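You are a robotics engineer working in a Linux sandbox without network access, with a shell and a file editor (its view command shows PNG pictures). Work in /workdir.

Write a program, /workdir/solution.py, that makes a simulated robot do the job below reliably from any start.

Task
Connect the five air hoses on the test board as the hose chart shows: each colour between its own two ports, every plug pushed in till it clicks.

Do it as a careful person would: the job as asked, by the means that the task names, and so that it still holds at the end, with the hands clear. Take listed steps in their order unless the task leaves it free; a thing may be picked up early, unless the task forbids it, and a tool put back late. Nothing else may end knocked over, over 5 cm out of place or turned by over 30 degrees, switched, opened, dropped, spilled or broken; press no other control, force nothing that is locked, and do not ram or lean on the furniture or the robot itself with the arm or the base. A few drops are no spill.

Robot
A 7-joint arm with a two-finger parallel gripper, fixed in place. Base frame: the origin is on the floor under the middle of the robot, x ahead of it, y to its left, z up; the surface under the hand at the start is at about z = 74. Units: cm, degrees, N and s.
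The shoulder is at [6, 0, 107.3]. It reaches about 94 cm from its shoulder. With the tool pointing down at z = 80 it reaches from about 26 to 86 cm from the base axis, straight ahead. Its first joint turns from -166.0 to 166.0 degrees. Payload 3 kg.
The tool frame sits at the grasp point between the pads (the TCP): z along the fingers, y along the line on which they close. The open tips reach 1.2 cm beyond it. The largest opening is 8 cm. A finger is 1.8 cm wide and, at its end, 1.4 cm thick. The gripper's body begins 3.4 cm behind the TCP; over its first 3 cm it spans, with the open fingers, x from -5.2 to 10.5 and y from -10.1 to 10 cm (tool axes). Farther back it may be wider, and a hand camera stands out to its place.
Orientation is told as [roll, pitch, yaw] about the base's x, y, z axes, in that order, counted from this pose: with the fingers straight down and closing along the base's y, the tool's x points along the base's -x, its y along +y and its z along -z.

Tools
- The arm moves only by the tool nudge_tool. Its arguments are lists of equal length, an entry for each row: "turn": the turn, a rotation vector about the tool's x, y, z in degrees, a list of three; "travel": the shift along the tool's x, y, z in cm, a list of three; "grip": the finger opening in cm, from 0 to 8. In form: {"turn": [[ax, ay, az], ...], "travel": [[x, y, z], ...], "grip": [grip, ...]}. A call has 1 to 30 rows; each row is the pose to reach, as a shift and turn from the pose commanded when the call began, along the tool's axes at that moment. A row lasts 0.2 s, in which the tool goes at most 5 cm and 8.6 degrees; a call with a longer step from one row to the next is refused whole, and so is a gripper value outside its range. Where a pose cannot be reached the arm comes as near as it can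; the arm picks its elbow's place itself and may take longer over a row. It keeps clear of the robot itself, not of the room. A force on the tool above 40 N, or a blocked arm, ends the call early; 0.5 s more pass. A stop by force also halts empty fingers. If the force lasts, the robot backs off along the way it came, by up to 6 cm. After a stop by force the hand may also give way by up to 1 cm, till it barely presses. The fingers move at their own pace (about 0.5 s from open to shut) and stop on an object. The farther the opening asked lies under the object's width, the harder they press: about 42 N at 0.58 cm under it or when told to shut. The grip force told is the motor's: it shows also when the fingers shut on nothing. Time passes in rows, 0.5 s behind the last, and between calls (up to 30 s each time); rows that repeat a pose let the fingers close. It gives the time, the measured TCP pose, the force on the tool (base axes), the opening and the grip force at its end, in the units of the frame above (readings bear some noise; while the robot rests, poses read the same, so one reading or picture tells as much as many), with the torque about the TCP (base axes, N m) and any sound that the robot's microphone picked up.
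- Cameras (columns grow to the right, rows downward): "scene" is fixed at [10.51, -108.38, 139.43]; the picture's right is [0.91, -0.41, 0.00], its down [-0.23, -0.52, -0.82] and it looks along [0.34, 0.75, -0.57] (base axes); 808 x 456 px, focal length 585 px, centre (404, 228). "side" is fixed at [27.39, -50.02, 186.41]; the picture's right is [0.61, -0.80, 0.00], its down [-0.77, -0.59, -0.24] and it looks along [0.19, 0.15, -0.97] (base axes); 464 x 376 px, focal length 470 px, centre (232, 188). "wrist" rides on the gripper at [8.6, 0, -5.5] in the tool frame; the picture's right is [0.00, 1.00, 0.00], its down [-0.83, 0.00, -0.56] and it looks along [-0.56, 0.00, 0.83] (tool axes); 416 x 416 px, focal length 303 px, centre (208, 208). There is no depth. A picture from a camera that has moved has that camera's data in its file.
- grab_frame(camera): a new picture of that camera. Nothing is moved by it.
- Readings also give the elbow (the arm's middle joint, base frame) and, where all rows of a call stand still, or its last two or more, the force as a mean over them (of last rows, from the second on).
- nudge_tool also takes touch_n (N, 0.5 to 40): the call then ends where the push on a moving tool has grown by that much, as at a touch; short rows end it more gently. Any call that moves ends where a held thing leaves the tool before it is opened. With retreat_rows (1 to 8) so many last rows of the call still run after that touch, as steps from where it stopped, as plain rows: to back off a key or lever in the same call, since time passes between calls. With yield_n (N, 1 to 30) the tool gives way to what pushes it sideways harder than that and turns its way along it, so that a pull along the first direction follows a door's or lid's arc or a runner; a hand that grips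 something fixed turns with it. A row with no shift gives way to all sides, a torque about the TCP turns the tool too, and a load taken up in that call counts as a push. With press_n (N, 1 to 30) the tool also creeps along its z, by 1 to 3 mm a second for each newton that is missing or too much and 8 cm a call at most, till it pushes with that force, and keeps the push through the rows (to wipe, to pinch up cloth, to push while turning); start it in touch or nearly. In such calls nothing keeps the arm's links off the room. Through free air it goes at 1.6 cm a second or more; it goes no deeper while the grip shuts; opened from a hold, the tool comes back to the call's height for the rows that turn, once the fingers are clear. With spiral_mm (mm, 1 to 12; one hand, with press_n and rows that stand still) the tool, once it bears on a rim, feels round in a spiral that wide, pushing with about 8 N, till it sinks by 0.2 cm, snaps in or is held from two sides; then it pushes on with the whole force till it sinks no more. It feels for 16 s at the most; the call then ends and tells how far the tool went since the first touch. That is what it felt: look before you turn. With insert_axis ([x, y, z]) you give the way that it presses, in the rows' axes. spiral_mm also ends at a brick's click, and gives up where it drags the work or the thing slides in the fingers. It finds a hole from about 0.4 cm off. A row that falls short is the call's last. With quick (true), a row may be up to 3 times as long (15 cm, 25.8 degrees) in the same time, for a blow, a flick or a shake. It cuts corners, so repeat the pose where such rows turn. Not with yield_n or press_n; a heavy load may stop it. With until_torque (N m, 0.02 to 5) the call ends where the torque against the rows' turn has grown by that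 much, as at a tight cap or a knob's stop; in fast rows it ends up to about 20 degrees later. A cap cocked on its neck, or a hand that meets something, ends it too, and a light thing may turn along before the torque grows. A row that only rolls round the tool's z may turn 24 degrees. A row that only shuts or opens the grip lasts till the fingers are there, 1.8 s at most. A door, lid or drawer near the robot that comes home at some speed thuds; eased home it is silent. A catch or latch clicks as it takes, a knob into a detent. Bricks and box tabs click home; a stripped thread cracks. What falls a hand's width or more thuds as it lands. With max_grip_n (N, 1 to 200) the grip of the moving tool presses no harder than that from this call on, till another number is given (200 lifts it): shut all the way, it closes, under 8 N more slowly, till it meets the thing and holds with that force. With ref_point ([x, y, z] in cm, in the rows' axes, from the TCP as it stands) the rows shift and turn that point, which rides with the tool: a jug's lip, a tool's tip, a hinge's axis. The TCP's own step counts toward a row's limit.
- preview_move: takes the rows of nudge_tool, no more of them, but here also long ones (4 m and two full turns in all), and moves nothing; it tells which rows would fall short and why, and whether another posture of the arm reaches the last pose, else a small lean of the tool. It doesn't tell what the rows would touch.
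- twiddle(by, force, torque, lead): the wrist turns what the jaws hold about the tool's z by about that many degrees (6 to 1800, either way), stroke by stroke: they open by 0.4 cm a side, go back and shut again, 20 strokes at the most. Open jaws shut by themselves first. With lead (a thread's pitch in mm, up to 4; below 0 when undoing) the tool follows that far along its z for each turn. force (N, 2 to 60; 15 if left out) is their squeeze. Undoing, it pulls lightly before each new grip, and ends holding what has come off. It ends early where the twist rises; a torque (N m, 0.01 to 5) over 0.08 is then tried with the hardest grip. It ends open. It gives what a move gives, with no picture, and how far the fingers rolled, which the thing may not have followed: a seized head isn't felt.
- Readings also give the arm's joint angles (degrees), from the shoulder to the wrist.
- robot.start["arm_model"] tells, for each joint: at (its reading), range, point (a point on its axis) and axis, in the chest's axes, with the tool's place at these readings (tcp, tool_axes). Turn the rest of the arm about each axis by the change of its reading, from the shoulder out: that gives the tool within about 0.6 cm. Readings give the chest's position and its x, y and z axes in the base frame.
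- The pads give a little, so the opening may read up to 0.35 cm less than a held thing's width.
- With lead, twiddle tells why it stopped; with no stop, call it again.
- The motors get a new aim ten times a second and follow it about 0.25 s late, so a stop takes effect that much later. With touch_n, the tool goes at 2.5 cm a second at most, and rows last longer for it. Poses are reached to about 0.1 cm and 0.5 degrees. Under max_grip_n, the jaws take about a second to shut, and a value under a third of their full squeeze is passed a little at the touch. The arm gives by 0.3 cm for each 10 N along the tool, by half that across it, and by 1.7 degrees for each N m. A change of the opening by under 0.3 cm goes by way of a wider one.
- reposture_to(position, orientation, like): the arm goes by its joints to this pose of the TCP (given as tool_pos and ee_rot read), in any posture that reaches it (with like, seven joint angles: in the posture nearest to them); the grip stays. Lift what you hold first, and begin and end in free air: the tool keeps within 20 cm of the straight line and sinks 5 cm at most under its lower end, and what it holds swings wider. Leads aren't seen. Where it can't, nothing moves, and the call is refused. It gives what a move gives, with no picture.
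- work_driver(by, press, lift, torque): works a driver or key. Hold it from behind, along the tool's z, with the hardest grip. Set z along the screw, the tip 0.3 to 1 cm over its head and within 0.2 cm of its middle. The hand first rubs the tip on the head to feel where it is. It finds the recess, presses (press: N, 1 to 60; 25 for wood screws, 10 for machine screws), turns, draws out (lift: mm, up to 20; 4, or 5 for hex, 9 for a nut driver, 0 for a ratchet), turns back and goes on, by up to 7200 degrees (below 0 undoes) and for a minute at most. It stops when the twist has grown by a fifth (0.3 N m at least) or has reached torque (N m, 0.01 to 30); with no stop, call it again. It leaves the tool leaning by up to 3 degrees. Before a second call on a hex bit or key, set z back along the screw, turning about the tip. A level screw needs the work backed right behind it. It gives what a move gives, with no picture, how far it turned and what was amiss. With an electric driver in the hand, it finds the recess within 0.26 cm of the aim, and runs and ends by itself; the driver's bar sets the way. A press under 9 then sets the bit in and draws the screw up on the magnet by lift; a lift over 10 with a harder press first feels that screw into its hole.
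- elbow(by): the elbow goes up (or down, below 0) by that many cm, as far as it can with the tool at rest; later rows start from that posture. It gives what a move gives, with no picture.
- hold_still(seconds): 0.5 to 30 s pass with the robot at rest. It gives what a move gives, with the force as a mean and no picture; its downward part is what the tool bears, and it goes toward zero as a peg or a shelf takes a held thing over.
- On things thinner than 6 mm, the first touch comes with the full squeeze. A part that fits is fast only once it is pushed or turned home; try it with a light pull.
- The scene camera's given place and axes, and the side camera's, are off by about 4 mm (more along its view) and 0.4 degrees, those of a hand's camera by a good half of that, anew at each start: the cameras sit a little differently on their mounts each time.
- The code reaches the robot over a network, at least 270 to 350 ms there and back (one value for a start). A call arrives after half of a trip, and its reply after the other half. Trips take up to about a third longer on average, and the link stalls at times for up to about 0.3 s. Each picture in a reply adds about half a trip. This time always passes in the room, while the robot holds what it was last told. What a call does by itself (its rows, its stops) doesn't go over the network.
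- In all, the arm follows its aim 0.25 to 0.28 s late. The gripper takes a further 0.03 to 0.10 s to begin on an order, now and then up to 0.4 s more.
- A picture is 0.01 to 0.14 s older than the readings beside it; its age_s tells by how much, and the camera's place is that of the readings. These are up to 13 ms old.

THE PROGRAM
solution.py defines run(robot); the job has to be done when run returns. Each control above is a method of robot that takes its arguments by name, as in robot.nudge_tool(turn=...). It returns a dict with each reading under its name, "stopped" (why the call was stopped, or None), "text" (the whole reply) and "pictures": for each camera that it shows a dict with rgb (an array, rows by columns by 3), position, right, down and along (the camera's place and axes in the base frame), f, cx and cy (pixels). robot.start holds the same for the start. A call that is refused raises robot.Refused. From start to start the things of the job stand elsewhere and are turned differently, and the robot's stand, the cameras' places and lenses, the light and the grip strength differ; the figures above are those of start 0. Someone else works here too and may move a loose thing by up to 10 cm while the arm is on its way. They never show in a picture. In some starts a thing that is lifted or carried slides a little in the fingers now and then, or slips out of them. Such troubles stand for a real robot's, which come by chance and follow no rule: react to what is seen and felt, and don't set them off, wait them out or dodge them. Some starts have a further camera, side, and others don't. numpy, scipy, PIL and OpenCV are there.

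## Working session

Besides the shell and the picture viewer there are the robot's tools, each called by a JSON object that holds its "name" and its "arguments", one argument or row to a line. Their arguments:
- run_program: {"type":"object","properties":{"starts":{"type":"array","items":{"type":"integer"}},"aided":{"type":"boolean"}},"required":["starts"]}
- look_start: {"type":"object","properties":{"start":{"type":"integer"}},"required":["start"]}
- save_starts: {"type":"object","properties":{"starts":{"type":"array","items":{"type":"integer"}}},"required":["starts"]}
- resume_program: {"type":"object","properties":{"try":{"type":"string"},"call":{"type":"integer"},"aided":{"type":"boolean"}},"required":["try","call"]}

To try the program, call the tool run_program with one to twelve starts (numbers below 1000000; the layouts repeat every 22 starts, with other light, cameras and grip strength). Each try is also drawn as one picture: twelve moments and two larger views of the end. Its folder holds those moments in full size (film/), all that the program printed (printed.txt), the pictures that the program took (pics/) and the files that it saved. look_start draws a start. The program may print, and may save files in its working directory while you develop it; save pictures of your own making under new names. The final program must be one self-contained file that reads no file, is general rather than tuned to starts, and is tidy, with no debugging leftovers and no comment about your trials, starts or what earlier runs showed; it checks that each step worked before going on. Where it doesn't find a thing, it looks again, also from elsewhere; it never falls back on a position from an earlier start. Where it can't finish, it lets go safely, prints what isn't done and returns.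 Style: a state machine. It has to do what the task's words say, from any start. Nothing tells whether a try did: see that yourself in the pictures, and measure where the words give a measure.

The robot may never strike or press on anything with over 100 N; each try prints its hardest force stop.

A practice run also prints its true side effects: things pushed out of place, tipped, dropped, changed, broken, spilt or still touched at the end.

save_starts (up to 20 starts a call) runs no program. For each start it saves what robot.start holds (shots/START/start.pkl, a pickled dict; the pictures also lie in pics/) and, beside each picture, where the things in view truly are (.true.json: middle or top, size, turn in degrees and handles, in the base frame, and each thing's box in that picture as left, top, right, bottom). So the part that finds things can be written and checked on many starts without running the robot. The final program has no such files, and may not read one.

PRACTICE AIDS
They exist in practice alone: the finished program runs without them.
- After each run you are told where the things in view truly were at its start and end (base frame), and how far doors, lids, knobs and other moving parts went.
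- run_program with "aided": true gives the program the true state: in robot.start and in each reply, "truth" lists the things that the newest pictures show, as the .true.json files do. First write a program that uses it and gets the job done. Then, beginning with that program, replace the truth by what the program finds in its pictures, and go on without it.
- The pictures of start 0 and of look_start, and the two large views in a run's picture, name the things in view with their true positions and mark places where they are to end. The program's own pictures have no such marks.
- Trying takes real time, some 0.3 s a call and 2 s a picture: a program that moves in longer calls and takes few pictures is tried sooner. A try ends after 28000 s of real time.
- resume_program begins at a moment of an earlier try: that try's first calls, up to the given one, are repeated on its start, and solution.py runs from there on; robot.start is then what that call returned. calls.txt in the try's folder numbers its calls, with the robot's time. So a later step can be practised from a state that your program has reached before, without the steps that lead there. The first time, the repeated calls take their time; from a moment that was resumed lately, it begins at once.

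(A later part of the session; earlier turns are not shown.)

View /workdir/v/a.png

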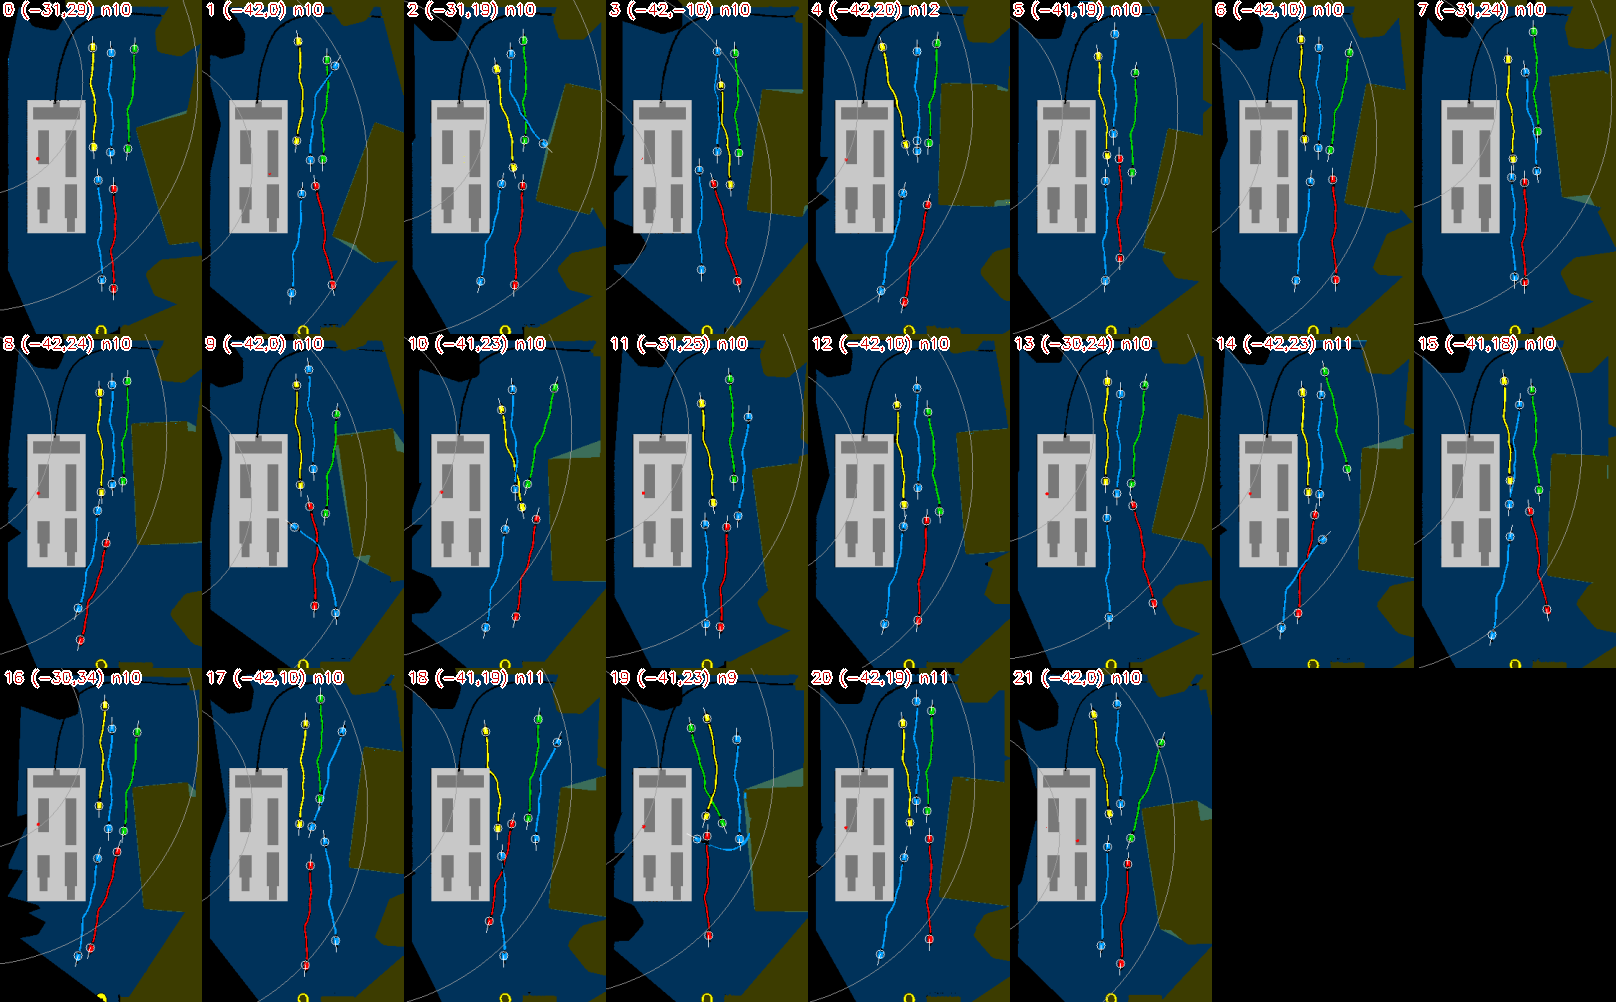

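```bash
cd /workdir; wc -l dev/p*.py; cat dev/build.sh; cat solution.py; cat dev/wrap.py
```

```text
  250 dev/p1_geometry.py
  146 dev/p2_arm.py
  121 dev/p3_board.py
  225 dev/p4_plugs.py
  161 dev/p5_room.py
  234 dev/p6_plan.py
  312 dev/p7_job.py
 1449 total
cd /workdir/dev && cat p[1-9]_*.py > main.py
import sys; sys.path.insert(0,'/workdir/dev')
import wrap,main
def run(robot):
    def setup(job): job.next_step=lambda:None
    wrap.go(robot,setup)
"""dev wrapper: records calls, writes log.txt, compares with the truth when aided"""
import sys,time,traceback,numpy as np
import main,rec
def go(robot,setup=None,scene=True):
    R=rec.Rec(robot); f=open('log.txt','w')
    rec.print=lambda *a:(print(*a,file=f),f.flush())
    job=main.Job(R)
    def log(*w,truth=None,scene=False):
        w=list(w)
        if truth and 'truth' in getattr(R,'last',{}):
            kind,pose,col=truth; B=job.arm.board.inverse()
            T=[B.apply(t['centre']) for t in R.last['truth'] if t['name']==col+' hose plug']
            if T:
                c=min(T,key=lambda c:np.linalg.norm(c-pose.place)); w+=['| truth in its frame',(pose.inverse().apply(c)-[.1,0,0]).round(2)]
        if scene and SC: job.arm.look('scene')
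        print('[%d]'%R.n,*w,file=f); f.flush()
    SC=scene; main.log=log
    if setup: setup(job)
    try: job.run()
    except Exception: traceback.print_exc(file=f); f.flush(); print(traceback.format_exc()[-600:])
```

```bash
cd /workdir; cat dev/p1_geometry.py dev/p2_arm.py
```

```text
"""Connects the five air hoses of the test board as the hose chart shows.

Lengths are in cm and angles in degrees.  Once the board is found, everything
is told in the board's frame: its origin is on the table under the middle of
the plate, x points away from the robot and y toward the AIR manifold.
"""
from dataclasses import dataclass, replace

import cv2
import numpy as np
from scipy import ndimage
from scipy.optimize import least_squares
from scipy.spatial.transform import Rotation

# ------------------------------------------------------------------ the job


@dataclass(frozen=True)
class Step:
    """One plug to be pushed in.

    The hand leans toward one of the given bearings at the port.  If the hose's other plug
    is still loose, it is laid down toward one of the trails, where it can be picked up.
    """
    colour: str
    port: str
    partner: str  # the port for the hose's other plug
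    leans: tuple
    trails: tuple = ()


# The hose chart, in an order that leaves the hand room at every port.
STEPS = [
    Step("blue", "LIFT P", "AIR 2", (-65, -55, -45), (62, 55, 68, 48, 42)),
    Step("blue", "AIR 2", "LIFT P", (20, 10, 0, 30)),
    Step("green", "LIFT UP", "LIFT A", (70, 60, 80), (-100, -90, -110, -80)),
    Step("green", "LIFT A", "LIFT UP", (0, -10, 10)),
    Step("blue", "PUSH P", "AIR 1", (-55, -45, -35), (65, 70, 58, 75)),
    Step("blue", "AIR 1", "PUSH P", (20, 10, 0, 30)),
    Step("red", "PUSH A", "PUSHER OUT", (-55, -45, -35), (60, 65, 55, 70)),
    Step("yellow", "PUSHER IN", "PUSH B", (65, 55, 75), (-100, -90, -110, -80)),
    Step("red", "PUSHER OUT", "PUSH A", (-5, -12, 5)),
    Step("yellow", "PUSH B", "PUSHER IN", (0, -10, 10)),
]
HOSE_COLOURS = ("blue", "green", "yellow", "red")
TABLE_Z = 74.0
PLATE = (10.0, 23.0, 0.6)  # half width, half length, height
PORTS = {  # middle of each port's top
    "AIR 1": (5.0, 18.5, 4.83), "AIR 2": (-4.5, 18.5, 4.83),
    "PUSH P": (5.0, 10.5, 5.23), "PUSH A": (5.0, 6.0, 5.23), "PUSH B": (5.0, 1.5, 5.23),
    "LIFT P": (-4.5, 10.5, 5.23), "LIFT A": (-4.5, 6.0, 5.23),
    "PUSHER OUT": (5.0, -8.3, 5.63), "PUSHER IN": (5.0, -15.7, 5.63),
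    "LIFT UP": (-4.5, -9.3, 5.63),
}
PORTS = {name: np.array(top) for name, top in PORTS.items()}
BLOCKS = [  # x from, x to, y from, y to, height
    (-7.5, 7.5, 17.0, 20.0, 3.3), (-0.7, 0.7, 20.0, 22.0, 2.6),
    (-5.8, -3.2, 1.4, 12.2, 3.8), (3.7, 6.3, -3.1, 12.2, 3.8),
    (-6.1, -2.9, -14.3, -7.7, 4.1), (-5.4, -3.6, -19.0, -14.3, 3.3),
    (3.4, 6.6, -17.3, -6.7, 4.1), (4.1, 5.9, -22.0, -17.3, 3.3),
]
BUTTONS = [(-4.5, 2.7, 4.1), (5.0, -1.8, 4.1)]
CHART_HEIGHT = 27.0
LOOP_HEIGHT = 24.0  # of a connected hose
PORT_RADIUS = 0.8

# A plug, along its axis from the middle of its coloured body.
BODY_HALF, BODY_RADIUS, TIP, FERRULE = 1.2, 0.72, 2.3, 2.1
HOSE_LENGTH, HOSE_RADIUS = 30.6, 0.25
LYING_HEIGHT = 0.65  # of a plug's middle over what it lies on
SEATED_HEIGHT = 1.27  # of a latched plug's middle over its port

UP = np.array([0.0, 0.0, 1.0])

# ----------------------------------------------------------------- geometry


def unit(vector):
    vector = np.asarray(vector, float)
    return vector / np.linalg.norm(vector)


def wrap(angle):
    return (angle + 180.0) % 360.0 - 180.0


def spin(axis, angle):
    """Rotation matrices about x, y or z (0, 1, 2) for one or many angles."""
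    angle = np.radians(angle)
    cos, sin = np.cos(angle), np.sin(angle)
    i, j = (axis + 1) % 3, (axis + 2) % 3
    matrix = np.zeros(np.shape(angle) + (3, 3))
    matrix[..., axis, axis] = 1.0
    matrix[..., i, i] = matrix[..., j, j] = cos
    matrix[..., j, i], matrix[..., i, j] = sin, -sin
    return matrix


def heading(yaw):
    return spin(2, yaw)[:, 0]


def bearing(vector):
    return float(np.degrees(np.arctan2(vector[1], vector[0])))


@dataclass
class Pose:
    place: np.ndarray
    axes: np.ndarray  # as columns

    def __matmul__(self, other):
        return Pose(self.apply(other.place), self.axes @ other.axes)

    def apply(self, points):
        return np.asarray(points) @ self.axes.T + self.place

    def inverse(self):
        return Pose(-self.place @ self.axes, self.axes.T)

    def shifted(self, shift):
        return Pose(self.place + shift, self.axes)

    def step_to(self, other):
        """The shift and the rotation vector to another pose, in this pose's axes."""
        turn = Rotation.from_matrix(self.axes.T @ other.axes).as_rotvec(degrees=True)
        return (other.place - self.place) @ self.axes, turn

    def stepped(self, shift, turn):
        return self @ Pose(shift, Rotation.from_rotvec(turn, degrees=True).as_matrix())

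    def distance_to(self, other):
        return tuple(np.linalg.norm(part) for part in self.step_to(other))


def line(*poses):
    """Closely spaced poses along straight legs through the given ones."""
    path = [poses[0]]
    for start, end in zip(poses, poses[1:]):
        shift, turn = start.step_to(end)
        count = int(max(np.linalg.norm(shift) / 1.5, np.linalg.norm(turn) / 4)) + 1
        path += [start.stepped(shift * k / count, turn * k / count) for k in range(1, count + 1)]
    return path


def plug_pose(place, yaw, pitch, roll=0.0):
    """A plug's frame: x toward its tip, which dips by pitch; z toward the hand."""
    return Pose(np.array(place, float), spin(2, yaw) @ spin(1, pitch) @ spin(0, roll))


def grip_pose(slant, depth=0.92, along=-0.45):
    """The tool in a plug's frame, with the fingers at slant to the plug's axis."""
    return Pose(np.array([along, 0.0, depth]), spin(1, 90.0 + slant) @ spin(2, 180.0))


CAMERA_IN_TOOL = Pose(np.array([8.6, 0.0, -5.5]), spin(1, -34.0) @ spin(2, 90.0))


def looking_pose(eye, target, yaw):
    """The tool's pose that puts its camera at eye, facing target, picture's top toward yaw."""
    along = unit(np.subtract(target, eye))
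    right = unit(np.cross(along, heading(yaw)))
    camera = Pose(np.array(eye, float), np.column_stack([right, np.cross(along, right), along]))
    return camera @ CAMERA_IN_TOOL.inverse()


def looking_down(x, y, z, yaw):
    return looking_pose((x, y, z), (x, y, 0.0), yaw)


# --------------------------------------------------------------- kinematics


class Kinematics:
    """The seven-joint arm, in the base frame."""

    AXES = (2, 1, 2, 1, 2, 1, 2)
    LINKS = np.array([[0, 0, 0], [0, 0, 0], [0, 0, 31.6], [8.25, 0, 0],
                      [-8.25, 0, 38.4], [0, 0, 0], [-8.8, 0, 0]])
    HAND_LENGTH = 20.7

    def __init__(self, start):
        model = start["arm_model"]
        self.limits = np.array(model["range"])
        self.shoulder = np.add(start["chest position"], model["point"][1])

    def margin(self, joints):
        return np.minimum(joints - self.limits[:, 0], self.limits[:, 1] - joints).min(-1)

    def chain(self, joints):
        """For rows of joint angles: the tool's places and axes, the joints' places and axes."""
        place, axes = np.tile(self.shoulder, (len(joints), 1)), np.eye(3)
        points, directions = [], []
        for axis, link, angle in zip(self.AXES, self.LINKS, joints.T):
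            place = place + axes @ link
            axes = axes @ spin(axis, angle)
            points.append(place)
            directions.append(axes[..., axis])
        tool = place + axes[..., 2] * self.HAND_LENGTH
        return tool, axes, np.stack(points, 1), np.stack(directions, 1)

    def postures(self, pose):
        """Postures that reach a pose, solved for a range of angles of the last joint."""
        upper, fore = self.LINKS[2] + self.LINKS[3], self.LINKS[4]
        q7 = np.arange(self.limits[6, 0] + 2, self.limits[6, 1], 5.0)
        axes6 = pose.axes @ spin(2, -q7)
        reach = pose.place - axes6 @ (self.LINKS[6] + UP * self.HAND_LENGTH) - self.shoulder
        with np.errstate(invalid="ignore"):
            bend = np.arccos(((reach ** 2).sum(1) - upper @ upper - fore @ fore)
                             / (2 * np.linalg.norm(upper) * np.linalg.norm(fore)))
            q4 = np.degrees(bend + np.arctan2(upper[0], upper[2]) - np.arctan2(fore[0], fore[2]))
            in4 = spin(1, -q4) @ upper + fore
            in6 = np.einsum("nij,ni->nj", axes6, reach)
            roll = np.degrees(np.arcsin(-in6[:, 1] / in4[:, 0]))
        found = []
        for q5 in (roll, 180.0 - roll):
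            q6 = np.degrees(np.arctan2(in4[:, 0] * np.cos(np.radians(q5)), in4[:, 2])
                            - np.arctan2(in6[:, 0], in6[:, 2]))
            axes3 = axes6 @ spin(1, -q6) @ spin(2, -q5) @ spin(1, -q4)
            for sign in (1, -1):
                q1 = np.degrees(np.arctan2(sign * axes3[:, 1, 2], sign * axes3[:, 0, 2]))
                q2 = np.degrees(sign * np.arccos(np.clip(axes3[:, 2, 2], -1, 1)))
                q3 = np.degrees(np.arctan2(sign * axes3[:, 2, 1], -sign * axes3[:, 2, 0]))
                found.append(np.column_stack([q1, q2, q3, q4, wrap(q5), wrap(q6), q7]))
        found = np.vstack(found)
        found = found[np.isfinite(found).all(1)]
        return found[self.margin(found) > 1]

    def track(self, joints, path):
        """The postures that the arm's controller goes through along a path, for rows of
        starting postures, and for each the least room that its joints have on the way."""
        history, room = [], self.margin(joints)
        for pose in path:
            before = joints
            for _ in range(2):
                place, axes, points, directions = self.chain(joints)
                turn = Rotation.from_matrix(pose.axes @ axes.swapaxes(1, 2)).as_rotvec()
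                error = np.hstack([(pose.place - place) / 50, turn])
                rates = np.concatenate([np.cross(directions, place[:, None] - points) / 50,
                                        directions], 2)
                weights = np.linalg.solve(rates.swapaxes(1, 2) @ rates + 1e-4 * np.eye(6),
                                          error[..., None])
                joints = joints + np.degrees(rates @ weights)[..., 0]
            haste = abs(joints - before).max(1)
            room = np.minimum.reduce([room, self.margin(joints), 2 * (25 - haste),
                                      joints[:, 3] - 35, 30 - 1000 * abs(error).max(1)])
            history.append(joints)
        return np.array(history), room


# ---------------------------------------------------------------- the robot

FINGERS_DOWN = np.diag([-1.0, 1.0, -1.0])


class Setback(Exception):
    """A step did not work out; the state machine decides how to go on."""


@dataclass
class View:
    """A picture with the pose of its camera (x right, y down, z along the view)."""
    rgb: np.ndarray
    camera: Pose
    focal: float
    middle: np.ndarray

    @classmethod
    def of(cls, picture):
        axes = np.column_stack([picture["right"], picture["down"], picture["along"]])
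        camera = Pose(np.array(picture["position"], float), Rotation.from_matrix(axes).as_matrix())
        return cls(np.asarray(picture["rgb"]), camera, picture["f"],
                   np.array([picture["cx"], picture["cy"]]) - 0.5)

    def project(self, points):
        seen = self.camera.inverse().apply(points)
        return seen[..., :2] / np.maximum(seen[..., 2:], 1e-3) * self.focal + self.middle

    def sample(self, image, points, outside=0):
        """What an image of this view holds at a two-dimensional array of points."""
        pixels = np.clip(self.project(points), -9, 9999).astype(np.float32)
        return cv2.remap(image, pixels[..., 0], pixels[..., 1], cv2.INTER_LINEAR,
                         borderValue=[outside] * 3)

    def ray(self, pixel):
        return self.camera.axes @ np.append((pixel - self.middle) / self.focal, 1.0)

    def on_level(self, pixel, height):
        ray = self.ray(pixel)
        return self.camera.place + ray * (height - self.camera.place[2]) / ray[2]


class Arm:
    """Moves the tool through poses of the board's frame and keeps the last readings."""

    def __init__(self, robot):
        self.robot = robot
        self.reply = robot.start
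        self.kinematics = Kinematics(robot.start)
        self.board = Pose(np.zeros(3), np.eye(3))  # in the base frame
        self.mount = Pose(np.zeros(3), np.eye(3))  # the hand camera, seen from its given pose
        self.opening = float(np.clip(self.reply["gripper_width"], 0, 8))
        self.aim = self.pose
        self.pops = 0

    def set_board(self, board):
        self.aim = board.inverse() @ self.board @ self.aim
        self.board = board

    @property
    def pose(self):
        axes = Rotation.from_euler("xyz", self.reply["ee_rot"], degrees=True).as_matrix()
        return self.board.inverse() @ Pose(np.array(self.reply["tool_pos"]), axes @ FINGERS_DOWN)

    @property
    def joints(self):
        return np.array(self.reply["joint angles"])

    @property
    def width(self):
        return self.reply["gripper_width"]

    @property
    def force(self):
        return np.array(self.reply.get("mean force", self.reply["ft_force"])) @ self.board.axes

    def heard(self, sound):
        return any(row.startswith("heard") and sound in row
                   for row in self.reply["text"].splitlines())

    def look(self, camera="wrist"):
        view = View.of(self.robot.grab_frame(camera=camera)["pictures"][camera])
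        pose = self.board.inverse() @ view.camera
        return replace(view, camera=pose @ self.mount if camera == "wrist" else pose)

    def rows(self, poses, opening=None, **options):
        """One call of nudge_tool; tells whether it ran to its end."""
        if opening is not None:
            self.opening = opening
        steps = [self.aim.step_to(pose) for pose in poses]
        self.reply = self.robot.nudge_tool(
            turn=[turn.tolist() for _, turn in steps], travel=[shift.tolist() for shift, _ in steps],
            grip=[self.opening] * len(poses), **options)
        self.pops += self.heard("pop")
        off, askew = self.pose.distance_to(poses[-1])
        done = not self.reply["stopped"] and off < 1.0 and askew < 2.5
        self.aim = poses[-1] if done and "press_n" not in options else self.pose
        return done

    def follow(self, path, speed=4.2, opening=None, rest=0, **options):
        """Goes along closely spaced poses at speed (cm a row), easing in and out."""
        path = line(self.aim, path[0]) + path[1:]
        rate = min(7.5, 2.5 * speed)
        legs = [max(far / speed, turn / rate, 1e-6) for far, turn in
                (a.distance_to(b) for a, b in zip(path, path[1:]))]
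        marks = np.concatenate([[0], np.cumsum(legs)])
        paces = np.ones(int(marks[-1]) + 2)
        paces[[0, -1]] = 0.5
        poses = []
        for at in np.interp(np.cumsum(paces) / paces.sum() * marks[-1], marks, range(len(path))):
            k = min(int(at), len(path) - 2)
            shift, turn = path[k].step_to(path[k + 1])
            poses.append(path[k].stepped(shift * (at - k), turn * (at - k)))
        poses += [path[-1]] * rest
        for first in range(0, len(poses), 30):
            batch = poses[first:first + 30]
            off, askew = self.aim.distance_to(batch[0])
            if off > 4.9 or askew > 8.5 or not self.rows(batch, opening, **options):
                return False
        if rest >= 2 and np.linalg.norm(self.force) < 2.5:
            self.aim = self.pose
        return True

    def go(self, path, speed=4.2, **options):
        """As follow, for a way that has to be free."""
        if not self.follow(path if isinstance(path, list) else [path], speed, **options):
            raise Setback("the arm stopped short: %s" % (self.reply["stopped"] or "out of reach"))

    def set_opening(self, opening):
        self.rows([self.aim] * 3, opening)

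    def reposture(self, pose, joints):
        target = self.board @ pose
        angles = Rotation.from_matrix(target.axes @ FINGERS_DOWN).as_euler("xyz", degrees=True)
        try:
            self.reply = self.robot.reposture_to(
                position=target.place.tolist(), orientation=angles.tolist(), like=joints.tolist())
        except self.robot.Refused:
            return False
        self.pops += self.heard("pop")
        self.aim = self.pose
        if self.reply["stopped"]:
            raise Setback("the arm stopped short: %s" % self.reply["stopped"])
        return True
```

```bash
cd /workdir; cat dev/p3_board.py dev/p4_plugs.py
```

```text
# -------------------------------------------------------- finding the board


def level_grid(xs, ys, height):
    """Points of a level plane; rows go with y and columns with x."""
    x, y = np.meshgrid(xs, ys)
    return np.stack([x, y, np.full(x.shape, float(height))], -1)


def ramp(value, zero, one):
    return np.clip((value - zero) / (one - zero), 0.0, 1.0)


def sight_board(view):
    """The board's rough pose in the view's frame, and a score: a white plate, gold at one end."""
    reach = np.arange(-95.0, 96.0)
    image = cv2.GaussianBlur(view.rgb, (0, 0), 1.2)
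    low, high = (view.sample(image, level_grid(reach, reach, TABLE_Z + rise)).astype(np.float32)
                 for rise in (0.6, 3.2))
    grey = low.mean(2)
    table = ramp((low[..., 2] - low[..., 0]) / (grey + 10), 0.05, 0.2) * (grey > 30) * (grey < 190)
    plate = (ramp(grey, 120, 170) * (1 - table) - table).astype(np.float32)
    gold = (ramp((high[..., 0] - high[..., 2]) / (high.mean(2) + 10), 0.4, 0.7)
            * (high[..., 1] > 0.55 * high[..., 0])).astype(np.float32)
    around = level_grid(np.arange(-32, 33), np.arange(-32, 33), 0)
    best, board = -np.inf, None
    for yaw in range(0, 360, 3):
        x, y, _ = np.moveaxis(around @ spin(2, yaw), -1, 0)
        edge = np.maximum(abs(x) - PLATE[0], abs(y) - PLATE[1])
        inside, outside, manifold = (
            (part / part.sum()).astype(np.float32) for part in
            ((edge < 0) & (edge > -2.5), (edge > 0) & (edge < 2.5),
             (abs(x + 0.5) < 7) & (abs(y - 18.5) < 1.6)))
        score = cv2.filter2D(plate, -1, (inside - outside) / 2) + cv2.filter2D(gold, -1, manifold)
        row, column = np.unravel_index(score.argmax(), score.shape)
        if score[row, column] > best:
            best = score[row, column]
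            board = Pose(np.array([reach[column], reach[row], TABLE_Z]), spin(2, yaw))
    return board, best


def port_likeness(view, top, reach, cell):
    """How much each spot around top looks like a port: a dark disc in a pale ring."""
    rim = int(0.6 / cell)
    offsets = np.arange(-int(reach / cell) - rim, int(reach / cell) + rim + 1) * cell
    grey = cv2.cvtColor(view.rgb, cv2.COLOR_RGB2GRAY).astype(np.float32)
    patch = view.sample(grey, level_grid(offsets, offsets, 0) + top, outside=128)
    radius = np.hypot(*np.mgrid[-rim:rim + 1, -rim:rim + 1]) * cell
    disc, ring = ramp(radius, 0.38, 0.28), ramp(abs(radius - 0.52), 0.12, 0.06)
    disc, ring = (np.float32(part / part.sum()) for part in (disc, ring))
    contrast = cv2.filter2D(patch, -1, ring - disc)
    spread = np.sqrt(np.maximum(
        cv2.filter2D(patch ** 2, -1, ring) - cv2.filter2D(patch, -1, ring) ** 2, 0))
    return ramp(contrast - spread, 0, 255)[rim:-rim, rim:-rim], offsets[rim:-rim]


def place_board(views):
    """The board's pose in the views' frame, to a few mm, from its pattern of ports."""
    cell, maps = 0.1, []
    for top in PORTS.values():
        found = [port_likeness(view, top, 8.0, cell)[0] for view in views]
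        maps.append(sum(cv2.dilate(np.minimum(one, 0.3), np.ones((5, 5))) for one in found))
    best, board, half, middle = -1.0, None, 50, len(maps[0]) // 2
    for yaw in np.arange(-8, 8.1, 0.5):
        score = 0
        for top, likeness in zip(PORTS.values(), maps):
            x, y = middle + np.round((spin(2, yaw) @ top - top)[:2] / cell).astype(int)
            score = score + likeness[y - half:y + half + 1, x - half:x + half + 1]
        score = cv2.GaussianBlur(score, (0, 0), 1.5)
        if score.max() > best:
            best = score.max()
            y, x = (np.array(np.unravel_index(score.argmax(), score.shape)) - half) * cell
            board = Pose(np.array([x, y, 0.0]), spin(2, yaw))
    return board


def calibrate(views):
    """Fits the board's pose and the hand camera's seat on its mount to the ports seen.

    Returns both as corrections, with the number of sightings that agree with them.
    """
    rough = place_board(views)

    def unpack(values):
        board = rough @ Pose(values[:3], spin(2, values[3]))
        return board, Pose(np.zeros(3), np.eye(3)).stepped(values[4:7], values[7:])

    def corrected(values):
        board, mount = unpack(values)
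        return [replace(view, camera=board.inverse() @ view.camera @ mount) for view in views]

    def misses(values):
        now = corrected(values)
        pixels = [now[k].project(top) - pixel for k, top, pixel in sightings]
        return np.concatenate(pixels + [values[2:3] * 10, values[4:7], values[7:]])

    values, sightings = np.zeros(10), []
    for reach in (0.7, 0.4, 0.25):
        sightings = []
        for k, view in enumerate(corrected(values)):
            for top in PORTS.values():
                likeness, offsets = port_likeness(view, top, reach, 0.02)
                y, x = np.unravel_index(likeness.argmax(), likeness.shape)
                if likeness[y, x] > 0.12 and 0 < min(x, y) and max(x, y) < len(offsets) - 1:
                    sightings.append((k, top, view.project(top + [offsets[x], offsets[y], 0])))
        if len(sightings) < 8:
            return (*unpack(values), 0)
        values = least_squares(misses, values, loss="cauchy", f_scale=0.5).x
    errors = np.linalg.norm(misses(values)[:2 * len(sightings)].reshape(-1, 2), axis=1)
    return (*unpack(values), int((errors < 0.8).sum()))


def plate_white(views):
    """The colour in which the camera shows the white plate."""
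    spots = level_grid([-1.8, -1.2, 8.0, 9.0], np.arange(-20, 15, 1.0), PLATE[2])
    colours = np.vstack([view.sample(view.rgb, spots).reshape(-1, 3) for view in views])
    colours = colours[(colours.min(1) > 110) & (colours.max(1) < 252)]
    colours = colours[colours[:, 2] < 1.25 * colours[:, 0]]
    return np.median(colours, 0) if len(colours) else np.full(3, 200.0)


# -------------------------------------------------------- finding the plugs


def colour_maps(view, white):
    """For each pixel, how much it looks like each hose colour, and like the table."""
    red, green, blue = np.moveaxis(view.rgb / white, -1, 0).astype(np.float32)

    def over(one, other):
        return (one - other) / (one + other + 0.04)

    table = ((over(blue, red) > 0.07) & (over(blue, red) < 0.26) & (over(blue, green) > 0.01)
             & (green > 0.22) & (green < 0.95))
    return {
        "blue": ramp(over(blue, red), 0.24, 0.42) * ramp(over(blue, green), 0.0, 0.08),
        "green": ramp(over(green, blue), 0.0, 0.16) * ramp(over(green, red), 0.06, 0.18),
        "red": ramp(over(red, green), 0.15, 0.33),
        "yellow": (ramp(over(green, blue), 0.1, 0.34) * ramp(over(green, red), 0.12, 0.04)
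                   * ramp(over(red, green), 0.24, 0.16)),
        "black": np.float32(np.maximum(red, np.maximum(green, blue)) < 0.4),
        "table": cv2.morphologyEx(np.float32(table), cv2.MORPH_OPEN, np.ones((5, 5))),
    }


def box_corners(xs, ys, zs):
    return np.array([(x, y, z) for x in xs for y in ys for z in zs], float)


def finger_corners(opening):
    """The corners of the two fingers, in the tool's frame."""
    half = opening / 2
    return [np.vstack([box_corners((-0.9, 0.9), (side * half, side * (half + 1.4)), (1.2,)),
                       box_corners((-1.1, 1.1), (side * half, side * (half + 2.7)), (-3.4,))])
            for side in (1, -1)]


class Sighting:
    """A hand-camera picture, sorted by colour, with the part that the fingers leave open."""

    def __init__(self, view, white, opening):
        self.view = view
        self.maps = colour_maps(view, white)
        self.open = np.ones(view.rgb.shape[:2], np.float32)
        for corners in finger_corners(opening):
            self.hide(replace(view, camera=CAMERA_IN_TOOL).project(corners), 9)
        x0, x1, y0, y1, height = BLOCKS[0]
        manifold = box_corners((x0, x1), (y0, y1), (PLATE[2], height))
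        if (view.camera.inverse().apply(manifold)[:, 2] > 1).all():
            self.maps["yellow"] *= 1 - self.outline(view.project(manifold), 5)

    def outline(self, pixels, border):
        mask = np.zeros(self.view.rgb.shape[:2], np.uint8)
        hull = cv2.convexHull(np.round(np.clip(pixels, -9999, 9999)).astype(np.int32))
        cv2.fillConvexPoly(mask, hull, 1)
        cv2.polylines(mask, [hull], True, 1, 2 * border)
        return mask

    def hide(self, pixels, border):
        self.open *= 1 - self.outline(pixels, border)

    def at(self, image, points):
        """Smoothly interpolated values of an image at points of any shape."""
        pixels = self.view.project(points)
        return ndimage.map_coordinates(image, [pixels[..., 1], pixels[..., 0]], order=1)


@dataclass
class Plug:
    colour: str
    place: np.ndarray
    yaw: float
    pitch: float
    swell: float = 0.0  # by so many pixels its colour spreads past its outline
    match: float = 0.0

    @property
    def axis(self):
        return plug_pose(self.place, self.yaw, self.pitch).axes[:, 0]

    def __str__(self):
        return "%s plug at %s" % (self.colour, np.round(self.place, 1))


STENCIL_ALONG, STENCIL_ACROSS = (grid.ravel() for grid in np.meshgrid(
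    np.arange(-3.6, 3.61, 0.1), np.arange(-1.1, 1.11, 0.1)))


def stencil(plug, sighting):
    """Points across a plug as a camera sees it, and the colour that it should show there."""
    along, across = STENCIL_ALONG, abs(STENCIL_ACROSS)
    ray = plug.place - sighting.view.camera.place
    pixel = np.linalg.norm(ray) / sighting.view.focal
    soft = 0.06 + 0.9 * pixel
    lean = np.clip(unit(ray) @ plug.axis, -0.9, 0.9)
    bulge = abs(lean) / np.sqrt(1 - lean ** 2)
    points = (plug.place + np.outer(along, plug.axis)
              + np.outer(STENCIL_ACROSS, unit(np.cross(plug.axis, ray))))

    def inside(radius, start, end):
        cap = bulge * np.sqrt(np.maximum(radius ** 2 - across ** 2, 0))
        depth = np.minimum(radius - across, np.minimum(along - start, end - along) + cap)
        return ramp(depth + plug.swell * pixel, -soft, soft)

    if lean > 0:
        metal = inside(0.38, -FERRULE, -BODY_HALF)
    else:
        metal = inside(0.3, BODY_HALF, TIP)
    body = inside(BODY_RADIUS, -BODY_HALF, BODY_HALF) * (1 - metal)
    return points, np.maximum(body, inside(HOSE_RADIUS, -9.0, -FERRULE))


def stencil_weights(plug, sightings):
    """How far each stencil point counts in each sighting that shows the plug."""
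    weights = []
    for sighting in sightings:
        weight = sighting.at(sighting.open, stencil(plug, sighting)[0])
        if weight[abs(STENCIL_ALONG) < BODY_HALF].mean() > 0.6:
            weights.append((sighting, weight * np.where(abs(STENCIL_ALONG) > 2.8, 0.7, 1.0)))
    return weights


def stencil_misses(plug, weights):
    misses = []
    for sighting, weight in weights:
        points, expected = stencil(plug, sighting)
        misses.append(weight * (sighting.at(sighting.maps[plug.colour], points) - expected))
    return np.concatenate(misses)


def rate_plug(plug, sightings):
    """1 where the pictures show just this plug, about 0 where they show none."""
    weights = stencil_weights(plug, sightings)
    if not weights:
        return 0.0
    blank = sum(((weight * stencil(plug, sighting)[1]) ** 2).sum() for sighting, weight in weights)
    return float(1 - (stencil_misses(plug, weights) ** 2).sum() / blank)


def fit_plug(plug, sightings, doubts):
    """Moves a plug to where it suits the pictures; doubts(plug) tells what else speaks against a pose."""
    weights = stencil_weights(plug, sightings)
    if not weights:
        return replace(plug, match=0.0)

    def moved(values):
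        change = values - 1
        return replace(plug, place=plug.place + change[:3], yaw=plug.yaw + 30 * change[3],
                       pitch=plug.pitch + 30 * change[4], swell=plug.swell + 5 * change[5])

    def misses(values):
        guess = moved(values)
        return np.concatenate([stencil_misses(guess, weights), doubts(guess), [guess.swell]])

    best = moved(least_squares(misses, np.ones(6), diff_step=0.01, max_nfev=15, xtol=2e-3).x)
    return replace(best, yaw=wrap(best.yaw), match=rate_plug(best, sightings))


def resting_height(plug):
    """The height of the middle of a plug that touches the table or the plate."""
    sin, cos = abs(np.sin(np.radians(plug.pitch))), np.cos(np.radians(plug.pitch))
    on_plate = abs(plug.place[0]) < PLATE[0] and abs(plug.place[1]) < PLATE[1]
    return on_plate * PLATE[2] + max(LYING_HEIGHT * cos + BODY_HALF * sin,
                                     0.3 * cos + TIP * sin)


def resting_doubts(plug):
    gap = plug.place[2] - resting_height(plug)
    return np.array([1.5 * np.arctan(gap / 0.3) + 5 * min(gap, 0),
                     np.arctan(plug.pitch / 10) + min(plug.pitch, 0) / 5])


def blobs(sighting, colour):
    """The middles of patches of a colour that are as wide as a plug's body."""
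    view = sighting.view
    mask = cv2.morphologyEx((sighting.maps[colour] > 0.4).astype(np.uint8), cv2.MORPH_CLOSE,
                            np.ones((2, 2), np.uint8))
    depth = cv2.distanceTransform(mask, cv2.DIST_L2, cv2.DIST_MASK_PRECISE)
    room = cv2.distanceTransform(np.pad(sighting.open, 1).astype(np.uint8), cv2.DIST_L2, 3)
    pixels_per_cm = view.focal / (view.camera.place[2] - LYING_HEIGHT)
    labels, count = ndimage.label(depth > 0.3 + 0.36 * pixels_per_cm)
    for label in range(1, count + 1):
        pixels = np.argwhere(labels == label)[:, ::-1].astype(float)
        column, row = pixels.mean(0).astype(int)
        if 0.3 < len(pixels) / pixels_per_cm ** 2 < 5 and room[row, column] > pixels_per_cm:
            yield pixels.mean(0)


def plug_along_ray(sighting, pixel, colour, sightings):
    """The loose plug that best explains a patch of colour in one of the sightings."""
    def on_ray(height, yaw, pitch):
        return Plug(colour, sighting.view.on_level(pixel, height), yaw, pitch)

    fits = []
    for _ in range(2):
        yaw = max(range(0, 360, 12), key=lambda yaw: rate_plug(on_ray(0.8, yaw, 0), [sighting]))
        for turn in (0, 180):
            guesses = [on_ray(height, yaw + turn, pitch) for height, pitch in (
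                (0.65, 0), (1.1, 20), (1.7, 30), (2.4, 50), (3.2, 10), (4.5, 0), (6.0, 10))]
            guess = max(guesses, key=lambda plug: rate_plug(plug, sightings) - plug.place[2] / 50)
            fits.append(fit_plug(guess, sightings, resting_doubts))
        best = max(fits, key=lambda plug: plug.match)
        if not 0.3 < best.match < 0.9:
            break
        pixel = sighting.view.project(best.place)
    return best


def find_plugs(sightings, colour, wanted=lambda place: True):
    """The loose plugs of a colour that the sightings show, best match first."""
    fits = []
    for sighting in sightings:
        eye = sighting.view.camera.place
        for pixel in blobs(sighting, colour):
            ray = unit(sighting.view.ray(pixel))
            known = any(np.linalg.norm(np.cross(plug.place - eye, ray)) < 0.7 and plug.match > 0.88
                        for plug in fits)
            if ray[2] < -0.4 and not known and wanted(sighting.view.on_level(pixel, LYING_HEIGHT)):
                fits.append(plug_along_ray(sighting, pixel, colour, sightings))
    found = []
    for plug in sorted(fits, key=lambda plug: -plug.match):
        if plug.match > 0.6 and wanted(plug.place) and all(
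                np.linalg.norm(plug.place - other.place) > 1.1 for other in found):
            found.append(plug)
    return found
```

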